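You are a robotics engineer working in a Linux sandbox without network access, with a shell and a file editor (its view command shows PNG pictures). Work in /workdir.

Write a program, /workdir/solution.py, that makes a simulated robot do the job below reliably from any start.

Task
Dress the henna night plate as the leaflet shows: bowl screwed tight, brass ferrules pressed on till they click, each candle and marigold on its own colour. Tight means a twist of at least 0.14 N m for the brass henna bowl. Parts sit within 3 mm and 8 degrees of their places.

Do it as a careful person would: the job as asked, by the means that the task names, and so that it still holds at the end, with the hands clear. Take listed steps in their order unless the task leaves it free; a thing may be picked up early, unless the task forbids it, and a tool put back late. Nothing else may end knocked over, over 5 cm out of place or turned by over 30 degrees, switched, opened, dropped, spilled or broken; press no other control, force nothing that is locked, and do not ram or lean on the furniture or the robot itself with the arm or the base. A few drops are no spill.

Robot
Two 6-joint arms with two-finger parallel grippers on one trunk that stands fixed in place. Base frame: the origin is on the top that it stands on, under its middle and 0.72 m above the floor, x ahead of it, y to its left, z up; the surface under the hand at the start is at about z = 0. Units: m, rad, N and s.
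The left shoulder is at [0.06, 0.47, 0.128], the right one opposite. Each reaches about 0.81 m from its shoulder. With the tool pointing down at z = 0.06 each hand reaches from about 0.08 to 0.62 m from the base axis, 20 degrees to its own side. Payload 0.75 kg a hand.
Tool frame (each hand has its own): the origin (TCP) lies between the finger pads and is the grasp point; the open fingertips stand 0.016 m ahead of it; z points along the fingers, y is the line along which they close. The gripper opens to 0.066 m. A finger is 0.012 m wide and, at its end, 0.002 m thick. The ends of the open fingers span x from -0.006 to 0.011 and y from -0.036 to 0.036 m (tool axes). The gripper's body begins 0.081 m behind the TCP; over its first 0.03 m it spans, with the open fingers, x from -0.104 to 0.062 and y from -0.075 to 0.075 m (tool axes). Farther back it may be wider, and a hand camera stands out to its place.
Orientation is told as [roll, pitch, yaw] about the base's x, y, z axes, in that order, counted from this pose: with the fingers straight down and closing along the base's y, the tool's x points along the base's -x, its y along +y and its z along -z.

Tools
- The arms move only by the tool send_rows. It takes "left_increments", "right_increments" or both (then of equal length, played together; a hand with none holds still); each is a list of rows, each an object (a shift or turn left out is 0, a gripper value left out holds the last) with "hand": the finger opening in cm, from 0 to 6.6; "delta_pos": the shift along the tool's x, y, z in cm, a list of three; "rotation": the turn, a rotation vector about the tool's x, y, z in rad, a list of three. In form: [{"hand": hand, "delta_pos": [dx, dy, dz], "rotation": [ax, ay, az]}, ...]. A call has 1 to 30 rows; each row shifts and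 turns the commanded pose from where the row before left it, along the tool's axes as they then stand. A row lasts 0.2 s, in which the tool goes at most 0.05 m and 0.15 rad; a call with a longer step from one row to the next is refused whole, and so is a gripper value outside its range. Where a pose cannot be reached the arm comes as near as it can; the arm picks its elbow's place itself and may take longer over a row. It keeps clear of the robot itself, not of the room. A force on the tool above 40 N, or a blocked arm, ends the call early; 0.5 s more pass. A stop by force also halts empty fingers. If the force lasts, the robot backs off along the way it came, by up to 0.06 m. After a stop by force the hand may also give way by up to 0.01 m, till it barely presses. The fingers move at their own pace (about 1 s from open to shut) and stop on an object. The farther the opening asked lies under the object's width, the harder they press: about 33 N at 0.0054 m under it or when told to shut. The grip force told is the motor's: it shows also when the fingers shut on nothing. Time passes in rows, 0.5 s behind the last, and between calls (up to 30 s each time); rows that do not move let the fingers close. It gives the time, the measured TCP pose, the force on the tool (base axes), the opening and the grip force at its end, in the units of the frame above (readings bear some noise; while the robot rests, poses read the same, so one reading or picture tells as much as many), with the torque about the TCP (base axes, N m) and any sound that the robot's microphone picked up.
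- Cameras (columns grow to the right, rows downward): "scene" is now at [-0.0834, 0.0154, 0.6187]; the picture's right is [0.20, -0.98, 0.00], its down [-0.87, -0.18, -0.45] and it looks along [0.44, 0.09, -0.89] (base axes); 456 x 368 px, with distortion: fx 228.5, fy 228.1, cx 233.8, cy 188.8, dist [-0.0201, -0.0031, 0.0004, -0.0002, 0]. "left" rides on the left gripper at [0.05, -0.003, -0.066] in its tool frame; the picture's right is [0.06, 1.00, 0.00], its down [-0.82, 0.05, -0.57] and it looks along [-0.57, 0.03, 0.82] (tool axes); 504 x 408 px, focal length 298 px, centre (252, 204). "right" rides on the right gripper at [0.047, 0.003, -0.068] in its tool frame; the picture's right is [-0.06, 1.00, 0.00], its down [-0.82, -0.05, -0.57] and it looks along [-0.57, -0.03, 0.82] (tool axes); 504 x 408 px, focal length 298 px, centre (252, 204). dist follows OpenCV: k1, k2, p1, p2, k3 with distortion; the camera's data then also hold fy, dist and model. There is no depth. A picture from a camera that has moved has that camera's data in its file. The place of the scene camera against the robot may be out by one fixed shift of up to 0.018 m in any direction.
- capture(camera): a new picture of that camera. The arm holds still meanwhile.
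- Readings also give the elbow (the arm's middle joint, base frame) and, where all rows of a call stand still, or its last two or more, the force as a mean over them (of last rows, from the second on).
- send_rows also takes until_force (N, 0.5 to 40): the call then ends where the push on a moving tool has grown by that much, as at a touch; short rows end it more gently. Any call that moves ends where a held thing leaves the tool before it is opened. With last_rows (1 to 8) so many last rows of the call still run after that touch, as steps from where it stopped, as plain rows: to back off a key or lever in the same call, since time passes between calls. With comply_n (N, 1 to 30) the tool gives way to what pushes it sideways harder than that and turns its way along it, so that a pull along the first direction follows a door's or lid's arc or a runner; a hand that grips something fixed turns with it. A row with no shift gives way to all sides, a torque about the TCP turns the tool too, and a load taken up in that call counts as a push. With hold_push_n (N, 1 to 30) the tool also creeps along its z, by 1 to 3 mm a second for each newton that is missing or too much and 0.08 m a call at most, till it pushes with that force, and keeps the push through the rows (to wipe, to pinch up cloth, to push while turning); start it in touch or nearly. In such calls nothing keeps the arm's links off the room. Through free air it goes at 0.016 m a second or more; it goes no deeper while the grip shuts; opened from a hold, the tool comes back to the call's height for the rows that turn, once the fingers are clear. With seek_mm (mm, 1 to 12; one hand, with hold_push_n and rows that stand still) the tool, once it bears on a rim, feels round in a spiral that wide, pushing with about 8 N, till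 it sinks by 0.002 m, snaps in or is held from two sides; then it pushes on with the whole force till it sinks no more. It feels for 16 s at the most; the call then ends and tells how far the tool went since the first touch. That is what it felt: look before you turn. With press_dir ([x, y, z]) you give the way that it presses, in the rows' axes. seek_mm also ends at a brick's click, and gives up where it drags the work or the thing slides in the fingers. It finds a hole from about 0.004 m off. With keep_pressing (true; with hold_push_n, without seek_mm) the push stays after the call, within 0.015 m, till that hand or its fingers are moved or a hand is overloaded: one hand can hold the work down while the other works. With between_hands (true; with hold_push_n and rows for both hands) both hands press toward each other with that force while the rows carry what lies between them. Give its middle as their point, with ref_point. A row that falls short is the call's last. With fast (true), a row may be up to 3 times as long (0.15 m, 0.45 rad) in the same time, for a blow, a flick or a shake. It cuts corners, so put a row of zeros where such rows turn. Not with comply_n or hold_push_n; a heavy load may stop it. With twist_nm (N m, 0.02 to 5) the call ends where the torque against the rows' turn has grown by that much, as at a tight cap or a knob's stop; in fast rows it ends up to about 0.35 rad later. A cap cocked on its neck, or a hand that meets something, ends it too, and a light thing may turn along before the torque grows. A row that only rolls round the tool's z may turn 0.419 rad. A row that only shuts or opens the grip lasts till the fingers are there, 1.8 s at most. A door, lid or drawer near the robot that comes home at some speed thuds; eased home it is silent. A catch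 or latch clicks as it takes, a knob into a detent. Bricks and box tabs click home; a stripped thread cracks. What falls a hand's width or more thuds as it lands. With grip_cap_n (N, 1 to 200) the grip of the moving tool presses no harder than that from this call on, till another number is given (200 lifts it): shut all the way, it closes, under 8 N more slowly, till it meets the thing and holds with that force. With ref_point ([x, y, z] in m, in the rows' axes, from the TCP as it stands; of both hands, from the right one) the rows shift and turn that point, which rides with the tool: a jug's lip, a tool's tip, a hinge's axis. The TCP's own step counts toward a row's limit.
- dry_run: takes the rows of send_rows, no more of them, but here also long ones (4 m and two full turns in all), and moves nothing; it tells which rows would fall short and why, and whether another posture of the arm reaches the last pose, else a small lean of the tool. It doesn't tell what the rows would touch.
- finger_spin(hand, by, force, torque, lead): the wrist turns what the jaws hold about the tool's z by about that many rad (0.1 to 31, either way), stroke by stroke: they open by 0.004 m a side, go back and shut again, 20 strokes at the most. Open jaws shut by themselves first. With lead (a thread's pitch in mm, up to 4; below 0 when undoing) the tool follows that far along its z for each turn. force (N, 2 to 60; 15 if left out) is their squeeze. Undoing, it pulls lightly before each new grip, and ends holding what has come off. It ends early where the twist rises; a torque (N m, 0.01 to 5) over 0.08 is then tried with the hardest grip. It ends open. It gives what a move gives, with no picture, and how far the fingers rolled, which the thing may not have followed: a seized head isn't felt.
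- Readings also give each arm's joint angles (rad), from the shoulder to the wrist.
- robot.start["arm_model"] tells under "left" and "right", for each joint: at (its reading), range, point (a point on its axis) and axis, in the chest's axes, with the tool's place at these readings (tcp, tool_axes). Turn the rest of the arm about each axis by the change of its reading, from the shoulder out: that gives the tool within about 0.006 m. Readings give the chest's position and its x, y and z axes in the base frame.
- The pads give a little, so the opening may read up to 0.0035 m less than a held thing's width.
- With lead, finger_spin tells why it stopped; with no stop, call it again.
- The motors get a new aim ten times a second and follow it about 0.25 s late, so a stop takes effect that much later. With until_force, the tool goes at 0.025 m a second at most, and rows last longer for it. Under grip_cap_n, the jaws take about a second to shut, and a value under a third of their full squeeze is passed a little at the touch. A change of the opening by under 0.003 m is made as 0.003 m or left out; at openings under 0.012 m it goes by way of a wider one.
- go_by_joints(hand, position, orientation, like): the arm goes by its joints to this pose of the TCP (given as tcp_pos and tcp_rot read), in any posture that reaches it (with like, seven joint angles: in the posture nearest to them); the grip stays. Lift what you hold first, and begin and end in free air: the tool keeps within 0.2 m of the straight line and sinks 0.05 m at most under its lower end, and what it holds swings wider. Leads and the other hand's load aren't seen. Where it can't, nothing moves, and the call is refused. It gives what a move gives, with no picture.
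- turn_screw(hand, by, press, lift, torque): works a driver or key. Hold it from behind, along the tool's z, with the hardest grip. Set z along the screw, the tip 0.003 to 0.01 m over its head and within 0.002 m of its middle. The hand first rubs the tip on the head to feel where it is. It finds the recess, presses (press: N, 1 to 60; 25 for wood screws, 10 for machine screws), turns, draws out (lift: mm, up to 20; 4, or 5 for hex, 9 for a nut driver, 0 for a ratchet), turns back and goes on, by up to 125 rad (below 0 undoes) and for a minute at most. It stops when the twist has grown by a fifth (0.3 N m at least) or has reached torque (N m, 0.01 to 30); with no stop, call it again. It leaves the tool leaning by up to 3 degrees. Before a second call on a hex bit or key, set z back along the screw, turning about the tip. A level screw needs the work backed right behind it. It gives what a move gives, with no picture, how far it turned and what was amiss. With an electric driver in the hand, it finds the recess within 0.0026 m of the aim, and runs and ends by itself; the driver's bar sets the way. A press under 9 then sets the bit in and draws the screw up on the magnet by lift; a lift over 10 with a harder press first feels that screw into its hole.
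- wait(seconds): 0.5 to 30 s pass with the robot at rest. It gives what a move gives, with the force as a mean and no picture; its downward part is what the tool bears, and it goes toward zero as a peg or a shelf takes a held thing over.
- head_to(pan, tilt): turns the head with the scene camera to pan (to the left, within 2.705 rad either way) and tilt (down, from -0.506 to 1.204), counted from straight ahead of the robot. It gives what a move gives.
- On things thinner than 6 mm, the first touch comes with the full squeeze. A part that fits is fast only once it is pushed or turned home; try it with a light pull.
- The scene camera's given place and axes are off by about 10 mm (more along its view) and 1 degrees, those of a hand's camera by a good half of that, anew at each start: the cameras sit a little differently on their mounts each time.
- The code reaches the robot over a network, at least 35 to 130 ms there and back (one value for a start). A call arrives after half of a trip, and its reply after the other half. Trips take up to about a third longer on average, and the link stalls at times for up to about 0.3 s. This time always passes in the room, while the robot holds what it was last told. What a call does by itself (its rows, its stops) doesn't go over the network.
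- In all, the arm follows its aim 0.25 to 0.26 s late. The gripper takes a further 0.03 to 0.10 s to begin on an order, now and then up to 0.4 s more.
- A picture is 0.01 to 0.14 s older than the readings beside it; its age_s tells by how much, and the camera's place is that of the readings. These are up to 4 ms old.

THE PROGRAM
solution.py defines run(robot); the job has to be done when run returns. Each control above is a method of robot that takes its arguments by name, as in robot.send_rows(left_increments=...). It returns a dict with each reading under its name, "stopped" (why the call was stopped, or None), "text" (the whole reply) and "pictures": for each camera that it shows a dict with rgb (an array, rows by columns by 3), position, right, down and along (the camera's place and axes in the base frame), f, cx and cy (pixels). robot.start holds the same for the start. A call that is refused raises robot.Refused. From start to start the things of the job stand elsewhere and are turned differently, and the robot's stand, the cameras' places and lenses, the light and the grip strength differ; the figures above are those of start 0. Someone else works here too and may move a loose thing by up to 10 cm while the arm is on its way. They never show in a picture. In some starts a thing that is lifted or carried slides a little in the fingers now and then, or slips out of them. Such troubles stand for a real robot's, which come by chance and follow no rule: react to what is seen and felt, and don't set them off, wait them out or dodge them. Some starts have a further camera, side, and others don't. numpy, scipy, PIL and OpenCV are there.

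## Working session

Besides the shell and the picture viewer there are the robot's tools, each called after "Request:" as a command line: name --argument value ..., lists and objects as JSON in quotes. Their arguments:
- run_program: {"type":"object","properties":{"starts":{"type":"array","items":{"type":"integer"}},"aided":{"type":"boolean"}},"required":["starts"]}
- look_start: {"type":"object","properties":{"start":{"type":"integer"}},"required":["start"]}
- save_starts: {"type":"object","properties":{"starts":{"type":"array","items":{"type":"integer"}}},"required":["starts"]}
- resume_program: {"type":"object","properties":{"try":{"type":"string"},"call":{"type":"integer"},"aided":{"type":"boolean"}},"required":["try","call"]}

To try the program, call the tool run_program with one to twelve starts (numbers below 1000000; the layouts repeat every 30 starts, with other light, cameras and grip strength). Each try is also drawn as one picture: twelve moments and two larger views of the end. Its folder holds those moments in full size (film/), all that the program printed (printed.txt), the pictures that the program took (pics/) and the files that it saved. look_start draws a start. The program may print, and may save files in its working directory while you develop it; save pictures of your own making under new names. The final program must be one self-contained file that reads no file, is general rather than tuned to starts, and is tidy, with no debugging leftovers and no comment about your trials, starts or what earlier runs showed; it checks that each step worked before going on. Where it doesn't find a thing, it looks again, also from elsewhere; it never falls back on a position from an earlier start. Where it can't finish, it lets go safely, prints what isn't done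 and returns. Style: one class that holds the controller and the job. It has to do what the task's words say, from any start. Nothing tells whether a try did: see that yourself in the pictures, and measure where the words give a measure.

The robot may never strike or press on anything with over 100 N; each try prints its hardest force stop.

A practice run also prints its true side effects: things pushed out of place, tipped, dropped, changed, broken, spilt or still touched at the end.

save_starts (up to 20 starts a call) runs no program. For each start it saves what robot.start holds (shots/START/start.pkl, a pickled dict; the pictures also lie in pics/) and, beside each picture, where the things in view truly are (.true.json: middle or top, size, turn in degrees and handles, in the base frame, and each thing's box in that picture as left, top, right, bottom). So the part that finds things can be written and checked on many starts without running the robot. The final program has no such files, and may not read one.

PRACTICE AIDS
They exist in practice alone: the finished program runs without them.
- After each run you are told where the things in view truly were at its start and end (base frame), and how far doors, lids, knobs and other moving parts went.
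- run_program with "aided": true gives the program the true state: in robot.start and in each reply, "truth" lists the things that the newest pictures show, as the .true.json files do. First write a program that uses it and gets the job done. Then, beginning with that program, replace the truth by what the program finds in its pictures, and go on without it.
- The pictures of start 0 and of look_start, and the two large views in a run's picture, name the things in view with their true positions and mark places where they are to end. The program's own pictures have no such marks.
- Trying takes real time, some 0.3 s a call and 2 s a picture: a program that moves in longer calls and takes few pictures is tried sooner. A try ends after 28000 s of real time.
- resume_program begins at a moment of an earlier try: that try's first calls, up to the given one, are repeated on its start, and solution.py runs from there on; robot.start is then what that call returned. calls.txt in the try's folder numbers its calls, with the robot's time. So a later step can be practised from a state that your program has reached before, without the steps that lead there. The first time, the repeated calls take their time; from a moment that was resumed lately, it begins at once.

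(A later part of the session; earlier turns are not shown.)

```bash
cd /workdir && sed -n 860,1240p solution.py
```

```text
        sides = []
        for axis, size in ((0, (2 * half - 3, 3)), (1, (3, 2 * half - 3))):
            strip = cv2.blur(mean, size)
            sides += [np.roll(strip, s * (half - 2), axis) - np.roll(strip, s * (half + 4), axis) for s in (-1, 1)]
        score = np.sort(np.clip(sides, -0.1, 0.25), 0)[:3].mean(0) + 0.2 * np.mean(sides, 0)
        score[(np.linalg.norm(TABLE - self.plate[:3, 3], axis=2) < PLATE_RADIUS + 0.04) | (TABLE[..., 0] > 0.5)
              | (cv2.erode(seen, np.ones((2 * half, 2 * half))) < 0.5)] = 0
        blocks = []
        while len(blocks) < 2 and score.max() > 0.08:
            blocks.append(TABLE.reshape(-1, 3)[score.argmax()])
            score[np.abs(TABLE - blocks[-1]).max(2) < BLOCK_SIZE] = 0
        return blocks

    def spots(self, views, part, near=None, within=0.0):
        """Points of the table over which the pictures agree on a patch of the part's colours, likeliest first."""
        form, colours = SHAPES[part.kind], set(self.colours_of(part))

        def layers(view):
            telling = self.telling(view, part.colour)
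            return [sum(self.coloured(view, colour) for colour in these) * telling
                    for these in (colours, colours - {"stem"})] + [telling]

        size = 2 * round(0.75 * form.radius / CELL) + 1
        disc = cv2.getStructuringElement(cv2.MORPH_ELLIPSE, (size, size)).astype(np.float32)
        found = []
        for height in (form.heart, form.radius) if part.kind == "candle" else (form.heart,):
            every, own, seen = (cv2.filter2D(x, -1, disc / disc.sum()) for x in self.mosaic(views, TABLE + height * UP, layers))
            share = cv2.GaussianBlur(np.minimum(every, 4 * own) / (seen + 0.3), (0, 0), 1.0)
            peak = (share > 0.3) & (share >= cv2.dilate(share, np.ones((7, 7))))
            if near is not None:
                peak &= np.linalg.norm((TABLE - near)[..., :2], axis=2) < within
            found += zip(share[peak], TABLE[peak])
        return [at for _, at in sorted(found, key=lambda item: -item[0])]

    def floor(self, kind, at):
        """Height of what a part rests on at this point."""
        if np.linalg.norm(at[:2] - self.plate[:2, 3]) < PLATE_RADIUS - 0.01:
            placed = any(np.linalg.norm((self.seat(place)[:3, 3] - at)[:2]) < 0.007 for place in PLACES if place.kind == kind)
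            return FACE_HEIGHT + placed * BOTTOM[kind]
        return BLOCK_HEIGHT if kind != "candle" and self.on_block(at) else 0.0

    def recognise(self, views, part, at):
        """The pose near `at` in which the part fits the pictures best, and how well it does (0 to 1)."""
        form = SHAPES[part.kind]
        at = np.r_[at[:2], self.floor(part.kind, at)]
        standing = self.resting(part.kind, at)

        def worth(view):
            ahead = (at - view.pose[:3, 3]) @ view.pose[:3, 2] > 0.05
            return self.match(view, part, standing)[0] if ahead else 0

        views = [view for area, view in sorted(zip(map(worth, views), views), key=lambda item: -item[0]) if area > 60]
        views = [view for view in views if view.side == views[0].side][:3]
        if not views:
            return standing, 0.0

        def gain(pose):
            return sum(2 * right - area for area, right in (self.match(view, part, pose) for view in views))

        def fitted(guess, tilt, lying):
            def prior(pose):
                leaning = np.arccos(np.clip(pose[2, 2], -1, 1)) - tilt if lying else pose[:2, 2]
                loose = lying and part.kind == "marigold"
                return np.r_[(self.lowest(part.kind, pose) - at[2]) / 0.002, leaning / (0.1 if loose else 0.015)]

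            pose, on_edge = self.fit_part(views, part, guess, prior, (12, 9, 6, 3, 1.5))
            area, right = np.sum([self.match(view, part, pose) for view in views], 0)
            return 2 * right - area + (on_edge + (0 if tilt else 0.05)) * area, pose, on_edge * right / (area + 1)

        fits = []
        for tilt in form.rests:
            lying = 0.1 < tilt < 3.1
            long = lying and part.kind == "candle"
            guesses = [self.resting(part.kind, at, tilt, heading) @ frame(slide * UP)
                       for heading in np.arange(12 if lying else 1) * np.pi / 6
                       for slide in (np.linspace(-0.04, 0.04, 9) if long else [0.0])]
            for guess in sorted(guesses, key=gain)[-TRIES[part.kind]:]:
                fits.append(fitted(guess, tilt, lying))
                if long:
                    fits.append(fitted(self.end_for_end(part.kind, fits[-1][1]), tilt, lying))
        _, pose, quality = max(fits, key=lambda item: item[0])
        return pose, quality

    @staticmethod
    def end_for_end(kind, pose):
        return pose @ frame(SHAPES[kind].length * UP, DOWN)

    def openness(self, view, pose):
        """Evidence that a ferrule's wide mouth is at its top (above 0) rather than at its foot (below 0)."""
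        length = SHAPES["ferrule"].length
        top = (view.pose[:3, 3] - pose[:3, 3]) @ pose[:3, 2] > length / 2
        end, sign = pose[:3, 3] + top * length * pose[:3, 2], 1 if top else -1
        offset = view.pose[:3, 3] - end
        across = 0.018 * view.focal * sign * (offset @ pose[:3, 2]) / (offset @ offset)
        pixels = self.project(view, end + np.array([0.0015, 0.0062, 0.012])[:, None, None] * (RING @ pose[:3, :3].T))
        if across < 9 or self.sample(view.free, pixels).mean() < 0.9:
            return 0.0
        middle, between, rim = np.log(np.median(self.sample(view.value, pixels), axis=1) + 5)
        return sign * np.clip((rim - between) - (between - middle), -0.6, 0.6) * min(across / 20, 1)

    # ------------------------------------------------------------------ keeping clear

    @staticmethod
    def fingers(opening):
        return np.concatenate([FINGER * [1, s, 1, 1] + [0, s * opening / 2, 0, 0] for s in (-1, 1)])

    def body(self, side, q, opening=OPEN, load=None):
        """Balls (x, y, z, radius) that fill the arm and what it holds."""
        arm = self.arm[side]
        tool, elbow, wrist, _ = self.chain(side, q + arm.offset)
        balls = np.concatenate([self.fingers(opening), GRIPPER] + ([] if load is None else [load]))
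        forearm = [np.r_[wrist + s * (elbow - wrist), 0.04] for s in np.linspace(0, 1, 7)]
        crank = np.r_[SHOULDER[side] + rz(HANDED[side] * q[0]) @ ry(q[1]) @ (UPPER_ARM * UP), 0.04]
        balls = np.concatenate([np.c_[carry(tool, balls[:, :3]), balls[:, 3]], forearm, [crank]])
        return np.c_[carry(arm.base, balls[:, :3]), balls[:, 3]]

    @staticmethod
    def part_balls(kind, pose):
        """Balls that fill a part."""
        balls = np.array(PART_BALLS[kind]) / 1000
        return np.c_[carry(pose, balls[:, :3]), balls[:, 3]]

    def room(self, side, without=None, alone=False):
        """What this arm has to keep clear of: rings (x, y, radius, half width, top), boxes and balls."""
        rings, boxes = list(FIXED_RINGS), list(FIXED_BOXES) + list(self.boxes.values())
        if self.plate is not None:
            rings.append((*self.plate[:2, 3], PLATE_RADIUS - 0.005, 0.006, RIM_HEIGHT))
            rings += [(*place[:2], 0, 0.007, RIM_HEIGHT) for place in carry(self.plate, FLOWERS[::2])]
        other = OTHER[side]
        balls = [MAST] + ([] if alone else [self.body(other, self.joints(other))])
        balls += [self.part_balls(part.kind, part.pose) for part in self.parts
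                  if part.pose is not None and part is not without and part is not self.arm[side].held]
        return SimpleNamespace(rings=np.array(rings), boxes=[(inverse(pose), half) for pose, half in boxes],
                               balls=np.concatenate(balls))

    @staticmethod
    def gaps(room, balls):
        """Each ball's distance from the nearest thing in the room, the table left aside."""
        def outside(overs):
            return np.linalg.norm(np.maximum(overs, 0), axis=-1) + np.minimum(overs.max(-1), 0)

        points, rings = balls[:, None, :3], room.rings
        across = np.abs(np.linalg.norm(points[..., :2] - rings[:, :2], axis=2) - rings[:, 2]) - rings[:, 3]
        gap = outside(np.stack([across, points[..., 2] - rings[:, 4]], -1)).min(1)
        gap = np.minimum(gap, (np.linalg.norm(points - room.balls[:, :3], axis=2) - room.balls[:, 3]).min(1))
        for into, half in room.boxes:
            gap = np.minimum(gap, outside(np.abs(carry(into, balls[:, :3])) - half))
        return gap - balls[:, 3]

    def clearances(self, room, side, q, opening=OPEN, load=None):
        """The arm's distance from the things in the room, and from the table."""
        balls = self.body(side, q, opening, load)
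        return np.array([self.gaps(room, balls).min(), (balls[:, 2] - balls[:, 3]).min()])

    def route(self, side, goal, opening, load=None):
        """Corners, in joint space, of a free way from here to the goal. The margins taper towards its ends."""
        room, start = self.room(side), self.joints(side)
        ends = [self.clearances(room, side, q, opening, load) - 0.003 for q in (start, goal)]
        tips = [self.tool(side, q)[:3, 3] for q in (start, goal)]

        def free(a, b, care=1.0):
            steps = int(self.apart(a, b) / 0.02 / care) + 2
            for s in sorted(np.linspace(0, 1, steps + 1)[1:], key=lambda s: abs(s - 0.5)):
                q = a + s * (b - a)
                tip = self.tool(side, q)[:3, 3]
                need = [end + care * np.array([0.15, 0.3]) * np.linalg.norm(tip - at) for end, at in zip(ends, tips)]
                if np.any(self.clearances(room, side, q, opening, load) < np.min(need + [care * np.array([0.02, 0.055])], 0)):
                    return False
            return True

        def raised(q, height):
            pose = self.tool(side, q)
            inward = unit((SHOULDER[side] - pose[:3, 3]) * [1, 1, 0])
            tries = (self.solve(side, shifted(pose, height * UP + pull * inward)) for pull in (0, 0.02, 0.05, 0.1, -0.05))
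            return next((x for x in tries if x is not None), q)

        if free(start, goal):
            return [start, goal]
        for height in (0.025, 0.05, 0.1, 0.16):
            a, b = (raised(q, max(height + max(t[2] for t in tips) - tip[2], 0)) for q, tip in zip((start, goal), tips))
            if free(start, a) and free(b, goal) and free(a, b):
                return [start, a, b, goal]
        corners = self.detour(side, start, goal, free) or self.detour(side, start, goal, lambda a, b: free(a, b, 0.5))
        if corners is None:
            raise NoWay("no free way for the arm")
        return corners

    @staticmethod
    def apart(a, b):
        """Roughly how far the hand goes between two postures."""
        return np.abs(b - a) @ [0.6, 0.6, 0.5, 0.25, 0.25, 0.12]

    def detour(self, side, start, goal, free):
        """Grow ways from both ends by random free steps till two meet, then cut corners; None if none do."""
        low, high = np.maximum(np.minimum(start, goal) - 0.5, JOINT_LOW), np.minimum(np.maximum(start, goal) + 0.5, JOINT_HIGH)
        flattest = max(self.tool(side, q)[2, 2] for q in (start, goal)) + 0.2
        trees = [[start]], [[goal]]
        for i in range(1500):
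            aim = self.random.uniform(low, high)
            way = min(trees[i % 2], key=lambda way: self.apart(way[-1], aim))
            q = way[-1] + (aim - way[-1]) * min(self.random.uniform(0.04, 0.3) / self.apart(way[-1], aim), 1)
            if self.tool(side, q)[2, 2] > flattest or not free(way[-1], q):
                continue
            trees[i % 2].append(way + [q])
            rest = min(trees[1 - i % 2], key=lambda way: self.apart(way[-1], q))
            if free(q, rest[-1]):
                whole = (way + [q] + rest[::-1])[::1 - 2 * (i % 2)]
                corners = [0]
                while corners[-1] < len(whole) - 1:
                    at = corners[-1]
                    corners.append(next(k for k in range(len(whole) - 1, at, -1) if k == at + 1 or free(whole[at], whole[k])))
                return [whole[k] for k in corners]
        return None

    def travel(self, side, goal):
        """Take the arm round everything to the joint angles `goal`."""
        self.anchor(side)
        held = self.arm[side].held
        load = None if held is None else self.part_balls(held.kind, held.in_hand)
        corners = self.route(side, goal, self.reply[side + "_opening"], load)
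        pace = 0.04 if held is None else 0.022
        self.follow(side, [q for a, b in zip(corners, corners[1:]) for q in self.swing_path(side, a, b, pace)])

    def park(self, side):
        rest = self.solve(side, REST[side])
        if np.abs(self.joints(side) - rest).max() > 0.1:
            self.travel(side, rest)

    def aim(self, side, target, axes, distance, sight=(-0.33, 0.0, 0.94)):
        """The tool's pose that shows the target, from that far off, below the fingers in the picture."""
        return frame(target - axes @ (distance * np.array(sight) + self.arm[side].mount[:3, 3]), axes)

    def viewpoints(self, side, target, distance):
        """Free postures that show the target from that far off; steep views and short ways come first."""
        room, now, found = self.room(side), self.joints(side), []
        bearing = np.arctan2(*(target - SHOULDER[side])[1::-1])
        for yaw in bearing + np.linspace(-2.4, 2.4, 9):
            for lean in (-0.3, 0.0, 0.25, 0.5):
                q = self.solve(side, self.aim(side, target, tool_axes(yaw, lean), distance))
                if q is not None and q[2] > 0.6 and self.clearances(room, side, q).min() > 0.015:
                    found.append((abs(lean + 0.1) + 0.15 * np.abs(q - now).sum(), q))
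        return [q for _, q in sorted(found, key=lambda item: item[0])]

    # ------------------------------------------------------------------ getting ready

    def first_sight(self):
        """Find the plate before the arms are calibrated."""
        for side, x, y in (("left", 0.29, 0.06), ("right", 0.29, 0.04), ("left", 0.2, 0.16), ("right", 0.36, -0.04)):
            self.park(OTHER[side])
            for view in self.visit(side, self.viewpoints(side, np.array([x, y, 0.0]), 0.36)[:1]):
                plate = self.see_plate(view, loose=True)
                if plate is not None:
                    self.plate = self.levelled(plate)
                    return
        raise Trouble("the plate is nowhere to be seen")

    def sight_plate(self, side, count=9):
        """Look at the plate in well spread postures; returns the sightings that `calibrate` takes."""
        self.park(OTHER[side])
        room, postures = self.room(side), []
        for yaw in HANDED[side] * 0.9 + np.linspace(-2.2, 2.2, 7):
            for tilt in np.r_[0.45 * circle(8), [[0, 0, 0]]]:
                for distance in (0.22, 0.34):
                    axes = turn(tilt) @ tool_axes(yaw, -0.1)
                    q = self.solve(side, self.aim(side, self.plate[:3, 3], axes, distance))
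                    if q is not None and q[2] > 0.6 and self.clearances(room, side, q).min() > 0.03:
                        postures.append(q)
        scaled = np.array(postures) * [2, 2, 2, 1.5, 1.5, 0.5]
        chosen = [int(np.argmax(scaled[:, 2]))]
        while len(chosen) < count:
            chosen.append(int(np.linalg.norm(scaled[:, None] - scaled[chosen], axis=2).min(1).argmax()))
        sightings = []
        for view in self.visit(side, sorted((postures[i] for i in chosen), key=lambda q: q[5])):
            plate = self.see_plate(view, loose=True)
            if plate is not None and view.dots >= 30:
                sightings.append((side, view.q, inverse(view.pose) @ plate))
        return sightings

    def get_ready(self):
        """Find the plate and calibrate both arms on it."""
        for side in SIDES:
            self.jump(side, self.solve(side, REST[side]))
        self.first_sight()
        sightings = self.sight_plate("left") + self.sight_plate("right")
        if min(sum(s[0] == side for s in sightings) for side in SIDES) < 6 or self.calibrate(sightings).max() > 0.0015:
            raise Trouble("the arms could not be calibrated on the plate")

    # ------------------------------------------------------------------ surveying the table

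    def in_sight(self, side, q, points):
        """Which points the camera shows from near by, steeply and clear of the open fingers."""
        camera = self.tool(side, q) @ self.arm[side].mount
        offset = points - camera[:3, 3]
        seen, distance = offset @ camera[:3, :3], np.linalg.norm(offset, axis=1)
        u, v = (seen[:, :2] / np.maximum(seen[:, 2:], 1e-3)).T
        return ((np.abs(u) < 0.75) & (np.abs(v) < 0.6) & ((v < -0.3) | (np.abs(u) < 0.28))
                & (distance < 0.48) & (-offset[:, 2] > 0.65 * distance))

    def sweep(self, side, points, distance, most):
        """Pictures that show as many as may be of these points twice."""
        self.park(OTHER[side])
        self.open(side, OPEN)
        room, postures = self.room(side), []
        for target in self.random.choice(points, 500):
            axes = tool_axes(self.random.uniform(-np.pi, np.pi), self.random.uniform(-0.45, 0.35))
            q = self.solve(side, self.aim(side, target, axes, distance))
            if q is not None and q[2] > 0.6 and self.clearances(room, side, q).min() > 0.025:
                postures.append(q)
        shows = np.array([self.in_sight(side, q, points) for q in postures]).reshape(-1, len(points))
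        eyes = np.array([carry(self.tool(side, q), self.arm[side].mount[:3, 3]) for q in postures])
        need, chosen = np.full(len(points), 2), []
        while len(chosen) < most and len(postures) and (shows @ need**2).max() > 0.02 * len(points):
            best = (shows @ need**2).argmax()
            chosen.append(postures[best])
            need = np.maximum(need - shows[best], 0)
            shows[np.linalg.norm(eyes - eyes[best], axis=1) < 0.2 * distance] = False
        return self.visit(side, sorted(chosen, key=lambda q: q[5]))

    def visit(self, side, postures):
        """A picture in each of these postures that the arm can get to."""
        views = []
        for q in postures:
            try:
                self.travel(side, q)
            except NoWay:
                continue
            views.append(self.look(side))
        return views

    def sweep_table(self):
        """Pictures of the whole work place, each arm taking its own half."""
        points = TABLE[10:-20:8, 22:-18:8].reshape(-1, 3)
        for base in [np.zeros(3), *SHOULDER.values()]:
            points = points[np.linalg.norm((points - base)[:, :2], axis=1) > (0.12 if base.any() else 0.06)]
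        return [view for side in SIDES
                for view in self.sweep(side, points[HANDED[side] * (points[:, 1] - 0.05) < 0.02], 0.35, 8)]

    def assign(self, views, parts, near=None, within=0.0):
        """Give each of these like parts the pose of one that the pictures show and that isn't accounted for."""
        kind, found = parts[0].kind, []
        others = [self.middle(p.kind, p.pose) for p in self.parts if p.pose is not None and not any(p is x for x in parts)]
        spots = [at for at in (self.spots(views, parts[0], near, within) if views else [])
                 if all(np.linalg.norm((at - other)[:2]) > 0.012 for other in others)]
        for pose, quality in sorted((self.recognise(views, parts[0], at) for at in spots[:len(parts) + 6]), key=lambda f: -f[1]):
            middle = self.middle(kind, pose)
            if quality > SURE[kind] and all(np.linalg.norm(middle - other) > 0.016 for other in others):
                found.append(pose)
                others.append(middle)
        for part, pose in zip(parts, found + [None] * len(parts)):
            part.pose, part.mouth = pose, 0.0

    def survey(self):
        """Find the leaflet, the blocks and the parts; what doesn't show is looked for again from elsewhere."""
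        self.parts = [SimpleNamespace(kind=kind, colour=colour, pose=None, place=None, in_hand=None, measured_in=None,
                                      span=OPEN, mouth=0.0, clicked=False, misses=0)
                      for kind, colour, count in PARTS for _ in range(count)]
        views = []
        for _ in range(3):
            views += self.sweep_table()
            self.leaflet, self.blocks = self.find_leaflet(views), self.find_blocks(views)
            for kind, colour, _ in PARTS:
                self.assign(views, [p for p in self.parts if (p.kind, p.colour) == (kind, colour)])
            if self.leaflet is not None and len(self.blocks) == 2 and all(p.pose is not None for p in self.parts):
                break
        if self.leaflet is not None:
            width, height = LEAFLET_SIZE
            self.boxes["leaflet"] = (self.leaflet @ frame([0.1, 0, height / 2]), np.array([0.1, width / 2, height / 2]) + 0.004)
        del self.boxes["table"]
        for i, block in enumerate(self.blocks):
            self.boxes[i] = (frame(block), np.array([BLOCK_SIZE / 2 + 0.003, BLOCK_SIZE / 2 + 0.003, BLOCK_HEIGHT]))

    # ------------------------------------------------------------------ finding one part again

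    @staticmethod
    def nearer(at):
        return min(SIDES, key=lambda side: np.linalg.norm(at - SHOULDER[side]))

    def close_views(self, side, part):
        """Slanting pictures of a part from near by and from two sides; those of a ferrule look into its ends."""
        self.park(OTHER[side])
        self.open(side, OPEN)
```

```bash
cd /workdir && sed -n 1240,1580p solution.py
```

```text
        self.open(side, OPEN)
        middle, views = self.middle(part.kind, part.pose), []
        postures = self.viewpoints(side, middle, 0.17) + self.viewpoints(side, middle, 0.23)
        eyes = np.array([carry(self.tool(side, q), self.arm[side].mount[:3, 3]) for q in postures]).reshape(-1, 3)
        distances = np.linalg.norm(eyes - middle, axis=1)
        ways = (eyes - middle) / distances[:, None]
        worth = 0.8 * np.minimum(np.hypot(*ways.T[:2]), 0.55) - 3 * distances
        if part.kind == "ferrule":
            worth += np.abs(ways @ part.pose[:3, 2])
        while len(views) < 2 and np.isfinite(worth).any():
            best = np.argmax(worth - 0.07 * np.abs(np.array(postures) - self.joints(side)).sum(1))
            seen = self.visit(side, [postures[best]])
            worth[np.linalg.norm(ways - ways[best], axis=1) < (0.5 if seen else 0.01)] = -np.inf
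            views += seen
        return views

    def inspect(self, part):
        """Measure a loose part from near by; False if it isn't just where it was looked for."""
        at = self.middle(part.kind, part.pose)
        views = self.close_views(self.nearer(at), part)
        pose, quality = self.recognise(views, part, at)
        if quality < SURE[part.kind]:
            self.assign(views, [part], at, 0.12)
            return False
        if part.kind == "ferrule":
            kept = pose[:3, 2] @ part.pose[:3, 2]
            evidence = sum(self.openness(view, pose) for view in views) + (abs(kept) > 0.9) * kept * part.mouth
            part.mouth = min(abs(evidence), 1.0)
            if evidence < 0:
                pose = self.end_for_end(part.kind, pose)
        part.pose = pose
        return np.linalg.norm(self.middle(part.kind, pose) - at) < 0.015

    def locate(self, part):
        """Make sure of a loose part's pose. One that has gone is looked for round about, then all over the table."""
        last = None if part.pose is None else self.middle(part.kind, part.pose)
        for attempt in range(6):
            if part.pose is None and last is not None and attempt < 2:
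                points = TABLE[::5, ::5].reshape(-1, 3)
                views = self.sweep(self.nearer(last), points[np.linalg.norm((points - last)[:, :2], axis=1) < 0.14], 0.28, 4)
                self.assign(views, [part], last, 0.2)
            if part.pose is None:
                self.assign(self.sweep_table(), [part])
            if part.pose is not None and self.inspect(part):
                return
        raise Trouble(f"the {part.colour} {part.kind} is nowhere to be seen")

    # ------------------------------------------------------------------ choosing grips

    @staticmethod
    def grasp(kind, pose, spin, angle, endwise=False):
        """The tool's pose for a grip on the part, `spin` round its axis and leaning by `angle` degrees against it."""
        axis = pose[:3, 2]
        upright = abs(axis[2]) > 0.995
        own = (np.eye(3) if axis[2] > 0 else DOWN) if upright else rz(np.arctan2(axis[1], axis[0])) @ ry(np.arccos(axis[2]))
        axes = own @ tool_axes(spin, np.radians(angle)) @ rz(endwise * np.pi / 2)
        return frame(pose[:3, 3] + SHAPES[kind].grip * axis - axes @ PINCH[kind], axes)

    def shallower(self, tool, span, floor):
        """The grip, drawn back a little if the fingertips would touch the floor."""
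        fingers = self.fingers(span)
        lacking = floor + 0.0015 - (carry(tool, fingers[:, :3])[:, 2] - fingers[:, 3]).min()
        return shifted(tool, -np.clip(lacking / max(-tool[2, 2], 0.1), 0, 0.005) * tool[:3, 2])

    def backed_off(self, side, tool, way, distance):
        """Joint angles with the tool moved that far along `way`, or as far as the arm's reach allows."""
        inward = unit((SHOULDER[side] - tool[:3, 3]) * [1, 1, 0])
        tries = (self.solve(side, shifted(tool, share * distance * way + pull * inward))
                 for share, pull in ((1, 0), (0.8, 0), (0.7, 0.004)))
        return next((q for q in tries if q is not None and q[2] > 0.47), None)

    def grasp_cost(self, room, side, tool, span):
        """How awkward a grip is; None if the hand can't get there and away again."""
        lean, cant = np.arccos(np.clip(-tool[2, 2], -1, 1)), abs(tool[2, 1])
        q = self.solve(side, tool) if lean < 1.1 and cant < 0.55 else None
        if q is None or abs(q[5]) > 2.8:
            return None
        back, above = self.backed_off(side, tool, -tool[:3, 2], 0.045), self.backed_off(side, tool, UP, 0.04)
        if back is None or above is None or max(np.abs(x - q).max() for x in (back, above)) > 0.6:
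            return None
        gap, height = self.clearances(room, side, q, span)
        if gap < 0.001 or height < 0.001:
            return None
        gap = min(gap, *(self.clearances(room, side, x, span)[0] for x in (back, above)))
        if gap < 0.001:
            return None
        return (0.25 * lean**2 + 8 * max(lean - 0.96, 0) + 2 * cant + 6 * max(cant - 0.4, 0) + 0.6 * max(1 - gap / 0.015, 0) ** 2
                + 1.5 * max(0.85 - q[2], 0) + 2.5 * max(0.6 - q[4], 0) + 0.01 * q[5] ** 2 + 0.03 * q[3] ** 2)

    def blindness(self, side, q):
        """How badly the camera would show the plate's dots below the fingers, from 0 to 1."""
        seen = carry(inverse(self.tool(side, q) @ self.arm[side].mount) @ self.plate, DOTS)
        u, v = (seen[:, :2] / np.maximum(seen[:, 2:], 1e-3)).T
        return max(1 - ((np.abs(u) < 0.8) & (v > -0.64) & (v < -0.1)).sum() / 32, 0)

    def fitting_cost(self, room, side, tool, span):
        """Like `grasp_cost`, for fitting a part: that takes a bent arm and, if it may be, the plate in sight."""
        cost = self.grasp_cost(room, side, tool, span)
        q = None if cost is None else self.solve(side, shifted(tool, 0.02 * UP))
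        return None if q is None else cost + 3 * self.blindness(side, q) ** 2 + 3 * max(1.0 - q[2], 0)

    def holds(self, rooms, kind, pose, purpose="relay"):
        """The grips that can take, relay or fit the part at this pose: the cheapest for each (side, angle, endwise).

        To take a part out of a tight corner, the fingers may open less, reach less deep and grip off its middle.
        """
        angles, cost_of = (FITTING[kind], self.fitting_cost) if purpose == "fit" else (ANGLES, self.grasp_cost)
        lying, found = abs(pose[2, 2]) < 0.995, {}
        grips = [(angle, False) for angle in angles] + ([(-90, True), (90, True)] if lying and kind == "ferrule" else [])
        spins = (np.add.outer([0, np.pi], [0, -0.18, 0.18, -0.36, 0.36, -0.54, 0.54]).ravel() if lying
                 else np.arange(24) * np.pi / 12)
        sides = [side for side in SIDES if np.linalg.norm((pose[:3, 3] - SHOULDER[side])[:2]) < 0.78]
        ways = [(0.0, SPANS[kind][0], 0.0)]
        if purpose == "take":
            ways += [(0.5 + 100 * abs(slide), SPANS[kind][-1], slide) for slide in OFF_MIDDLE[kind]]
        for (extra, span, slide), side, (angle, endwise), spin in product(ways, sides, grips, spins):
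            hold, tool = (side, angle, endwise), self.grasp(kind, pose @ frame(slide * UP), spin, angle, endwise)
            span, extra, best = span + 0.008 * endwise, extra + 0.3 * endwise, found[hold].cost if hold in found else np.inf
            if extra + 2 * abs(tool[2, 1]) < best and tool[2, 2] < -0.4 and not (endwise and slide):
                tool = self.shallower(tool, span, self.lowest(kind, pose)) if purpose == "take" else tool
                cost = cost_of(rooms[side], side, tool, span)
                if cost is not None and cost + extra < best:
                    found[hold] = SimpleNamespace(cost=cost + extra, side=side, tool=tool, span=span)
        return found

    def free_spots(self, room, near, count=5):
        """Open places on the table for putting a part down, the handiest for both arms first."""
        points = TABLE[45:150:4, 45:230:4].reshape(-1, 3)
        gaps = self.gaps(room, np.c_[points + 0.012 * UP, np.zeros(len(points))])
        reach = np.array([np.linalg.norm((points - shoulder)[:, :2], axis=1) for shoulder in SHOULDER.values()])
        score = (np.minimum(gaps, 0.07) - 0.2 * np.maximum(reach.max(0) - 0.58, 0) - 0.4 * np.maximum(reach.min(0) - 0.48, 0)
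                 - 0.03 * np.linalg.norm(points - near, axis=1) - np.maximum(0.15 - np.linalg.norm(points, axis=1), 0))
        score[(gaps < 0.035) | (np.linalg.norm(points - self.plate[:3, 3], axis=1) < PLATE_RADIUS)] = -np.inf
        spots = []
        while len(spots) < count and score.max() > -np.inf:
            spots.append(points[score.argmax()])
            score[np.linalg.norm(points - spots[-1], axis=1) < 0.09] = -np.inf
        return spots

    def plan(self, part, places):
        """The first move of the cheapest way to get a part to one of the places, by way of the table if need be.

        Returns the grip, and either the place or a stop on the table.
        """
        kind = part.kind
        rooms = {side: self.room(side, part, alone=True) for side in SIDES}
        start, onward = self.holds(rooms, kind, part.pose, "take"), {}

        def offer(hold, cost, place=None, stop=None):
            if cost < (onward[hold].cost if hold in onward else np.inf):
                onward[hold] = SimpleNamespace(cost=cost, place=place, stop=stop)

        def cheapest(grips):
            return min(((grips[hold].cost + onward[hold].cost, hold) for hold in grips if hold in onward), default=(np.inf, None))

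        for place in places:
            for hold, grip in self.holds(rooms, kind, self.seat(place, BOTTOM[kind] + 0.003), "fit").items():
                offer(hold, grip.cost + FITTING[kind][hold[1]], place=place)
        spots, stops = self.free_spots(rooms["left"], part.pose[:3, 3]), []
        for tilt, headings, good in ((0, 1, 1.5), (LYING[kind], 8, 3.0)):
            if cheapest(start)[0] < good:
                break
            poses = [self.resting(kind, at, np.radians(tilt), h * np.pi / 4) for at in spots for h in range(headings)]
            stops += [(pose, 2.0 if kind == "marigold" and not tilt else 1.0, self.holds(rooms, kind, pose)) for pose in poses]
            for pose, risk, grips in stops * 3:
                rest = cheapest(grips)[0]
                for hold, grip in grips.items():
                    offer(hold, grip.cost + risk + rest, stop=pose)
        hold = cheapest(start)[1]
        if hold is None:
            raise Trouble(f"no grip gets the {kind} to its place")
        return start[hold], onward[hold].place, onward[hold].stop

    # ------------------------------------------------------------------ picking up and putting down

    def refit(self, view, part, pose, prior):
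        """The better of a near and a wide search for the part's edges about this pose."""
        return max((self.fit_part([view], part, pose, prior, reaches) for reaches in ((3, 2, 1.5), (14, 8, 4, 2, 1.5))),
                   key=lambda found: found[1])

    def see_standing(self, view, part, shift=0.003, lean=0.04):
        """Correct the pose of a part that has stayed about where it was, and tell how well it fits there."""
        old, middle = part.pose, self.middle(part.kind, part.pose)
        pose, quality = self.refit(view, part, old, lambda p: np.r_[(self.middle(part.kind, p) - middle) / shift,
                                                                   (p[:3, 2] - old[:3, 2]) / lean])
        if quality < HELD[part.kind]:
            raise Trouble(f"the {part.kind} isn't where it was")
        part.pose = pose
        return quality

    def unmoved(self, view, part):
        """Whether the petals of a held marigold show just as they did when it was last measured."""
        if part.kind != "marigold" or part.measured_in is None:
            return False
        inner = cv2.erode(self.draw(view, part.kind, view.tool @ part.in_hand), np.ones((13, 13))) > 0
        greys = (np.log(v.rgb.sum(2) + 15) for v in (view, part.measured_in))
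        return np.corrcoef([(cv2.GaussianBlur(g, (0, 0), 1.2) - cv2.GaussianBlur(g, (0, 0), 5))[inner] for g in greys])[0, 1] > 0.7

    def fit_held(self, view, part):
        """The held part's pose in this picture and how well it fits. The pads leave it free only in their plane."""
        old, point = part.in_hand, SHAPES[part.kind].grip * UP
        pinched, fresh = carry(old, point), part.measured_in is None
        slack, play = (4, 0.003) if fresh else (1, PLAY[part.kind])

        def prior(pose, at=pinched, play=0.003):
            new = inverse(view.tool) @ pose
            return np.r_[(carry(new, point) - at) / [play, 0.0003 * slack, play],
                         (new[:3, 2] - old[:3, 2]) / [0.12, 0.01 * slack, 0.12]]

        def slipped(swing, slide, reaches=(9, 4, 2, 1.5)):
            at = pinched + slide * old[:3, 2]
            start = view.tool @ frame(at, ry(swing)) @ frame(-pinched) @ old
            return self.fit_part([view], part, start, lambda pose: prior(pose, at, play), reaches)

        def worth(found):
            flaw = np.clip(self.blemish(view, found[0]) / 100 - 0.12, 0, 0.2) if part.kind == "candle" else 0
            return found[1] - flaw - 0.004 * np.sum(prior(found[0]) ** 2)

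        return max([slipped(0, 0, (3, 2, 1.5))] + [slipped(*slip) for slip in SLIPS], key=worth)

    def see_held(self, side, insist=True):
        """Measure how the part sits in the fingers; returns the picture.

        Where the picture doesn't show it well, the part is taken to sit as before, unless the caller insists.
        """
        part, view = self.arm[side].held, self.look(side)
        if view.opening < WIDTH[part.kind]:
            raise Trouble(f"the {part.kind} has left the hand")
        if not self.unmoved(view, part):
            pose, quality = self.fit_held(view, part)
            if quality > HELD[part.kind]:
                part.in_hand, part.measured_in = inverse(view.tool) @ pose, view
            elif insist:
                raise Trouble(f"the {part.kind} isn't properly in the hand")
        part.pose = view.tool @ part.in_hand
        return view

    def back_off(self, side, way, distance):
        q = self.backed_off(side, self.tool(side), way, distance)
        if q is None:
            raise NoWay("the arm can't back off")
        self.slide(side, self.tool(side, q), 0.012)

    def pick(self, part, grip):
        """Grip a part as planned and lift it."""
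        side, kind, tool = grip.side, part.kind, grip.tool
        in_hand, part.span = inverse(tool) @ part.pose, grip.span
        self.park(OTHER[side])
        self.open(side, part.span)
        self.travel(side, self.backed_off(side, tool, -tool[:3, 2], 0.045))
        self.see_standing(self.look(side), part)
        tool = self.tool_for(in_hand, part.pose, tool)
        self.slide(side, tool, 0.012)
        self.settle(side, tool, tries=2)
        opening = self.grip(side, 0.0, SQUEEZE[kind])
        if not WIDTH[kind] < opening < part.span - 0.004:
            raise Trouble(f"the fingers missed the {kind}")
        part.in_hand = inverse(self.tool(side)) @ part.pose
        part.in_hand[1, 3] -= carry(part.in_hand, SHAPES[kind].grip * UP)[1]
        self.arm[side].held, part.measured_in = part, None
        self.back_off(side, UP, 0.04 if kind == "candle" else 0.02)
        self.see_held(side)

    @staticmethod
    def tool_for(in_hand, pose, like):
        """The tool's pose, turned as little as may be from `like`, that gives a held part this foot and axis."""
        axes = like[:3, :3]
        for _ in range(3):
            axes = turn(np.cross(axes @ in_hand[:3, 2], pose[:3, 2])) @ axes
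        return frame(pose[:3, 3] - axes @ in_hand[:3, 3], axes)

    def bring_over(self, side, pose, height, cost_of):
        """Carry the held part to that height over a pose, with the hand turned the handiest way."""
        part, room = self.arm[side].held, self.room(side, alone=True)
        tools = [pose @ frame(0, rz(spin)) @ inverse(part.in_hand) for spin in np.arange(72) * np.pi / 36]
        costs = [cost_of(room, side, tool, part.span) for tool in tools]
        goals = [(cost, self.backed_off(side, tool, UP, height)) for cost, tool in zip(costs, tools) if cost is not None]
        goals = [(cost + 0.02 * np.abs(q - self.joints(side)).sum(), q) for cost, q in goals if q is not None]
        if not goals:
            raise NoWay(f"the {part.kind} can't be put there in this grip")
        self.travel(side, min(goals, key=lambda goal: goal[0])[1])

    def lower(self, side, pose, pace=0.01, **options):
        """Move the held part straight to a pose; returns the tool's goal."""
        tool = self.tool_for(self.arm[side].held.in_hand, pose, self.tool(side))
        self.slide(side, tool, pace, **options)
        return tool

    def let_go(self, side):
        """Open the fingers and draw them back."""
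        part = self.arm[side].held
        part.pose = self.tool(side) @ part.in_hand
        self.open(side, part.span)
        self.arm[side].held = None
        self.back_off(side, -self.tool(side)[:3, 2], 0.045)

    def set_down(self, side, pose):
        """Put the held part on the table."""
        part = self.arm[side].held
        for _ in range(3):
            axis = part.in_hand[:3, 2]
            self.bring_over(side, pose, 0.025, self.grasp_cost)
            self.see_held(side, insist=False)
            if np.linalg.norm(part.in_hand[:3, 2] - axis) < 0.06:
                break
        self.lower(side, shifted(pose, 0.005 * UP))
        self.lower(side, shifted(pose, -0.003 * UP), 0.004, touching=True)
        self.let_go(side)

    # ------------------------------------------------------------------ fitting a part

    def seat(self, place, height=0.0):
        return self.plate @ frame(place.at + height * UP)

    def off_seat(self, pose, place):
        """Where a part's foot is against its place, in the plate's axes."""
        return carry(inverse(self.plate), pose[:3, 3]) - place.at

    def sits_in(self, pose, place):
        """Whether a part at this pose is upright and down in the place."""
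        off = self.off_seat(pose, place)
        return np.hypot(*off[:2]) < 0.005 and off[2] < BOTTOM[place.kind] + 0.004 and pose[2, 2] > 0.985

    def track_plate(self, view):
        """Take the plate's pose from a picture; what is fitted goes along. Returns how far it has moved, None if not seen."""
        plate = self.see_plate(view)
        if plate is None:
            return None
        moved = np.linalg.norm(carry(plate, FLOWERS) - carry(self.plate, FLOWERS), axis=1).max()
        for part in self.parts:
            if part.place is not None:
                part.pose = plate @ inverse(self.plate) @ part.pose
        self.plate = plate
        return moved

    def find_plate(self, side):
        """Look for the plate from higher up."""
        for distance in (0.28, 0.36):
            for q in self.viewpoints(side, self.plate[:3, 3], distance)[:6:2]:
                if any(self.track_plate(view) is not None for view in self.visit(side, [q])):
                    return
```

```bash
cd /workdir && sed -n 1580,1903p solution.py
```

```text
                    return
        raise Trouble("the plate is nowhere to be seen")

    def hover(self, side, place):
        """Carry the held part over its place, and make sure that the plate is still there."""
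        part, sighted = self.arm[side].held, False
        for _ in range(5):
            axis, bottom = part.in_hand[:3, 2], BOTTOM[part.kind]
            self.bring_over(side, self.seat(place, bottom + 0.003), ENTRY[part.kind] - bottom + 0.015, self.fitting_cost)
            moved = self.track_plate(self.see_held(side))
            if moved is None and not sighted:
                self.find_plate(side)
                sighted = True
            elif (moved or 0) < 0.008 and np.linalg.norm(part.in_hand[:3, 2] - axis) < 0.1:
                return
        raise Trouble(f"the {part.kind} doesn't come to rest over its place")

    def sink(self, side, place, height):
        """Lower the held part to that height in short steps; False if something holds it up on the way."""
        in_hand = self.arm[side].held.in_hand
        now = self.off_seat(self.tool(side) @ in_hand, place)[2]
        for aim in np.linspace(now, height, int((now - height) / 0.0035) + 2)[1:] if now > height + 0.001 else ():
            self.nudge(side, shifted(self.tool(side), (aim - now) * UP), touching=True)
            now = self.off_seat(self.tool(side) @ in_hand, place)[2]
            if now - aim > 0.0028:
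                return False
        return True

    def seek(self, side, width):
        """Let the held part feel its way from the rim into its place."""
        self.call("send_rows", **{side + "_increments": [{}] * 3}, hold_push_n=6, seek_mm=width,
                  press_dir=(-self.tool(side)[2, :3]).tolist())
        self.arm[side].command = self.joints(side)

    def insert(self, side, place):
        """Lower the held part into or onto its place. Where it bears on the rim, it feels round or starts again."""
        part, kind = self.arm[side].held, place.kind
        self.hover(side, place)
        for width in SEEKS[kind]:
            for height, within, tries in ((0.007, 0.001, 2), (0.0025, 0.0005, 5)):
                goal = self.tool_for(part.in_hand, self.seat(place, ENTRY[kind] + height), self.tool(side))
                self.settle(side, goal, within, tries)
                if height > 0.005:
                    self.track_plate(self.see_held(side))
            if not self.sink(side, place, ENTRY[kind] - 0.005) and width:
                self.seek(side, width)
            if self.off_seat(self.tool(side) @ part.in_hand, place)[2] < ENTRY[kind] - 0.002:
                self.sink(side, place, BOTTOM[kind] - 0.0005)
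            if part.clicked:
                return
            self.track_plate(self.see_held(side, insist=False))
            off = self.off_seat(part.pose, place)
            if off[2] < (ENTRY[kind] + BOTTOM[kind]) / 2 and np.hypot(*off[:2]) < (0.005 if kind == "marigold" else 0.007):
                return
            self.nudge(side, shifted(self.tool(side), (ENTRY[kind] + 0.007 - off[2]) * UP))
        raise Trouble(f"the {kind} doesn't go into its place")

    def come_over(self, side, place, point, height, opening):
        """Bring an empty hand, this one if it reaches, upright over a place, with its `point` at that height. Returns which."""
        for side in (side, OTHER[side]):
            room, options = self.room(side, alone=True), []
            for spin in np.arange(24) * np.pi / 12:
                q = self.solve(side, self.seat(place, height) @ frame(0, rz(spin)) @ inverse(point))
                if q is not None and q[2] > 0.6 and self.clearances(room, side, q, opening)[0] > 0.005:
                    options.append((self.blindness(side, q) + 0.05 * np.abs(q - self.joints(side)).sum(), q))
            if options:
                self.park(OTHER[side])
                self.travel(side, min(options, key=lambda option: option[0])[1])
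                return side
        raise NoWay(f"no hand gets over the {place.kind}")

    def bear_down(self, side, force, until=lambda: False):
        """Push straight down on what the tool stands on, harder by steps, till the force reads that much or `until` holds.

        Each joint is commanded ahead by what it gives under the push, so that the tool doesn't skid.
        """
        q, command, height = self.joints(side), self.arm[side].command.copy(), self.tool(side)[2, 3]
        command[1:3] = (q - SAG * self.weight_torques(side, q))[1:3]
        command[1] += STICK[1] + STICK_PER_LOAD[1] * self.weight_torques(side, q)[1]
        for push in np.arange(5, 1.6 * force + 6, 3.5):
            stopped = self.jump(side, command + push * self.give(side, q))
            if self.tool(side)[2, 3] < height - 0.009:
                raise Trouble("nothing bears the hand's push")
            if stopped or self.reply[side + "_force"][2] > force or until():
                break

    def twist(self, side):
        """The torque with which the tool turns clockwise, as the motor tells it."""
        return -np.dot(self.call("wait", seconds=0.5)[side + "_moment"], self.tool(side)[:3, 2])

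    def grip_bowl(self, side, bowl):
        """Wind the open hand back, centre it on the bowl, grip, and press the plate onto the table."""
        self.open(side, OPEN)
        self.roll(side, -STROKE - HANDED[side] * self.joints(side)[5], 0.4)
        view = self.look(side)
        self.track_plate(view)
        self.see_standing(view, bowl)
        off = self.off_seat(bowl.pose, PLACES[0])
        if np.hypot(*off[:2]) > 0.004 or off[2] > 0.008:
            raise Trouble("the bowl isn't on its stud")
        self.settle(side, self.tool_for(BOWL_IN_HAND, self.seat(PLACES[0]), self.tool(side)), 0.0006)
        if self.grip(side, 0.0) < WIDTH["bowl"]:
            raise Trouble("the fingers missed the bowl")
        self.bear_down(side, 11)

    def screw(self, side, bowl):
        """Screw the bowl down stroke by stroke, and tighten it in small steps where the twist rises.

        It is also tight where the fingers slip on it at a firm twist in two grips running.
        """
        side, slipped = self.come_over(side, bowl.place, BOWL_IN_HAND, 0.045, OPEN), False
        self.open(side, OPEN)
        self.see_standing(self.look(side), bowl)
        self.slide(side, self.tool_for(BOWL_IN_HAND, frame(bowl.pose[:3, 3]), self.tool(side)), 0.012)
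        for _ in range(10):
            self.grip_bowl(side, bowl)
            stopped = self.roll(side, STROKE - HANDED[side] * self.joints(side)[5], 0.08, twist_nm=0.12)
            if not stopped:
                continue
            self.bear_down(side, 14)
            twists = [self.twist(side)]
            while twists[-1] < TIGHT and len(twists) < 14:
                self.roll(side, 0.015, 0.08)
                twists.append(self.twist(side))
            firm = np.median(twists[-7:]) > FIRM
            if twists[-1] >= TIGHT or (firm and slipped):
                self.open(side, OPEN)
                self.back_off(side, UP, 0.04)
                return
            slipped = firm
        raise Trouble("the bowl doesn't come tight")

    def rock(self, side, radius):
        """Lead the command once round a level circle, keeping up its push."""
        command = self.arm[side].command
        ring = [self.unchain(side, shifted(self.chain(side, command)[0], radius * way)) for way in circle(12)]
        self.send(side, [q for q in ring if q is not None] + [command])

    def press(self, side, part):
        """Press a ferrule with the shut fingertips in its mouth till it clicks. Pushed askew it jams; rocking frees it."""
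        place = part.place
        side = self.come_over(side, place, FINGERTIPS, 0.055, 0.0)
        if not self.seated(self.look(side), part):
            raise Trouble("the ferrule isn't on its stud")
        creep = 0.0008 * unit((self.seat(place)[:3, 3] - SHOULDER[side]) * [1, 1, 0])

        def tips_at(height):
            return self.tool_for(FINGERTIPS, shifted(self.seat(place, height), -creep), self.tool(side))

        self.grip(side, 0.0)
        self.settle(side, tips_at(0.04))
        for height in (0.031, 0.026, 0.023):
            self.nudge(side, tips_at(height), touching=True)
            if self.off_seat(self.tool(side) @ FINGERTIPS, place)[2] > height + 0.006:
                part.mouth -= 0.8
                raise Trouble("the fingertips don't go into the ferrule")
        for force, radius in ((23, 0.002), (28, 0.003), (32, 0.004), (35, 0.003)):
            if not part.clicked:
                self.bear_down(side, force, lambda: part.clicked)
            if not part.clicked and not self.reply["stopped"]:
                self.rock(side, radius)
        self.nudge(side, tips_at(0.04), touching=True)
        self.back_off(side, UP, 0.02)
        if not part.clicked:
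            self.open(side, OPEN)
            if part.misses < 3 or not self.seated(self.look(side), part):
                raise Trouble("the ferrule doesn't click")

    def seated(self, view, part):
        """Whether the picture shows the part upright and down in its place."""
        self.track_plate(view)
        part.pose = self.seat(part.place, BOTTOM[part.kind])
        with suppress(Trouble):
            quality = self.see_standing(view, part)
            there = part.kind == "ferrule" or quality * self.showing(view, part, part.pose) > 0.3
            return there and self.sits_in(part.pose, part.place)
        return False

    def secure(self, side, part, place):
        """Make fast a part that stands in its place."""
        part.place, part.pose = place, self.seat(place, BOTTOM[part.kind])
        if part.kind == "bowl":
            self.screw(side, part)
        elif part.kind == "ferrule" and not part.clicked:
            self.press(side, part)
        part.pose = self.seat(place, BOTTOM[part.kind])

    def fit_in(self, side, place):
        """Fit the held part in its place."""
        part = self.arm[side].held
        try:
            self.insert(side, place)
        except Trouble:
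            if not part.clicked:
                raise
        part.place = place
        self.let_go(side)
        if part.kind in MOUTH_HEIGHT and not self.seated(self.look(side), part):
            raise Trouble(f"the {part.kind} doesn't sit in its place")
        self.secure(side, part, place)

    # ------------------------------------------------------------------ the job

    def put_away(self, side):
        """Put the held part on a free spot of the table, standing if the grip allows it."""
        part = self.arm[side].held
        spots = self.free_spots(self.room(side, alone=True), self.tool(side)[:3, 3] * [1, 1, 0], 8)
        held_at = np.arccos(np.clip((self.tool(side) @ part.in_hand)[2, 2], -1, 1))
        for tilt, headings in ((0, 1), (np.radians(LYING[part.kind]), 8), (held_at, 8)):
            for pose in (self.resting(part.kind, at, tilt, h * np.pi / 4) for at in spots for h in range(headings)):
                with suppress(NoWay):
                    return self.set_down(side, pose)
        raise NoWay(f"the {part.kind} can't be put down")

    def clear_hand(self, side):
        """Leave the hand empty and off the table."""
        part, opening = self.arm[side].held, self.reply[side + "_opening"]
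        if part is not None and self.grip(side, 0.0, SQUEEZE[part.kind]) < 0.004:
            part.pose, part.mouth = self.resting(part.kind, self.tool(side)[:3, 3] * [1, 1, 0]), 0.0
            self.arm[side].held = None
        elif part is not None:
            with suppress(NoWay):
                self.back_off(side, UP, 0.03)
            self.put_away(side)
        elif self.reply[side + "_grasp_force"] > 2 and opening > 0.004:
            self.open(side, min(opening + 0.016, OPEN))
        if self.tool(side)[2, 3] < 0.1:
            self.back_off(side, -self.tool(side)[:3, 2], 0.045)

    def recover(self):
        """After a mishap, clear both hands."""
        for side in SIDES:
            for _ in range(3):
                with suppress(Trouble):
                    self.clear_hand(side)
                    break

    def loose_on_plate(self):
        return [part for part in self.parts if part.place is None and part.pose is not None
                and np.linalg.norm((self.middle(part.kind, part.pose) - self.plate[:3, 3])[:2]) < PLATE_RADIUS]

    def open_places(self):
        return [place for place in PLACES if not any(part.place is place for part in self.parts)]

    def next_part(self):
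        """A part that lies in the way on the plate, or else one of those that the leaflet wants next."""
        due = [part for part in self.parts if part.place is None and part.kind == self.open_places()[0].kind]
        return min(self.loose_on_plate() + due, key=lambda part: (
            part.misses // 2, part.pose is None, not any(part is x for x in self.loose_on_plate()), part is not self.last))

    def advance(self, part):
        """Move a part: to its place, to a better grip, or off the plate."""
        self.locate(part)
        places = [place for place in self.open_places() if (place.kind, place.colour) == (part.kind, part.colour)]
        for place in places:
            if self.sits_in(part.pose, place):
                return self.secure(self.nearer(part.pose[:3, 3]), part, place)
        strays = [self.middle(other.kind, other.pose) for other in self.loose_on_plate() if other is not part]
        places = [place for place in places if all(np.linalg.norm((self.seat(place)[:3, 3] - at)[:2]) > 0.045 for at in strays)]
        grip, place, stop = self.plan(part, places)
        self.pick(part, grip)
        if stop is not None:
            self.set_down(grip.side, stop)
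        elif part.kind != self.open_places()[0].kind:
            self.put_away(grip.side)
        else:
            self.fit_in(grip.side, place)

    def dress(self):
        """Fill the places in the leaflet's order, starting a part afresh after a mishap."""
        for _ in range(80):
            if not self.open_places():
                return
            part = self.last = self.next_part()
            try:
                self.advance(part)
            except Trouble as trouble:
                print("Trying again:", trouble)
                part.place, part.misses = part.place if part.clicked else None, part.misses + 1
                if part.misses > PATIENCE:
                    raise
                self.recover()
        raise Trouble("the parts don't come to their places")

    def review(self):
        """Look the dressed plate over; marigolds and candles that aren't seen in their places count as loose again."""
        side = self.nearer(self.plate[:3, 3])
        self.park(OTHER[side])
        self.open(side, OPEN)
        doubtful = [part for part in self.parts if part.kind in MOUTH_HEIGHT]
        for q in self.viewpoints(side, self.plate[:3, 3] + 0.03 * UP, 0.27)[:12:3]:
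            for view in self.visit(side, [q]) if doubtful else ():
                doubtful = [part for part in doubtful if not self.seated(view, part)]
        for part in doubtful:
            part.place = None

    def persist(self, step):
        """Do a step of the job, with two more tries after a mishap."""
        for _ in range(2):
            try:
                return step()
            except Trouble as trouble:
                print("Trying again:", trouble)
                self.recover()
        return step()

    def work(self):
        """Do the job, clear the hands, and tell what is left undone."""
        try:
            for step in (self.get_ready, self.survey, self.dress, self.review, self.dress):
                self.persist(step)
        except Trouble as trouble:
            print("Giving up:", trouble)
        self.recover()
        for side in SIDES:
            with suppress(Trouble):
                self.park(side)
        undone = [f"one {place.colour} {place.kind} isn't fitted" for place in self.open_places()]
        undone += ["one ferrule hasn't clicked" for part in self.parts if part.kind == "ferrule" and part.place and not part.clicked]
        print("Not done: " + "; ".join(undone) + "." if undone else "The plate is dressed.")


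def run(robot):
    HennaPlate(robot).work()
```

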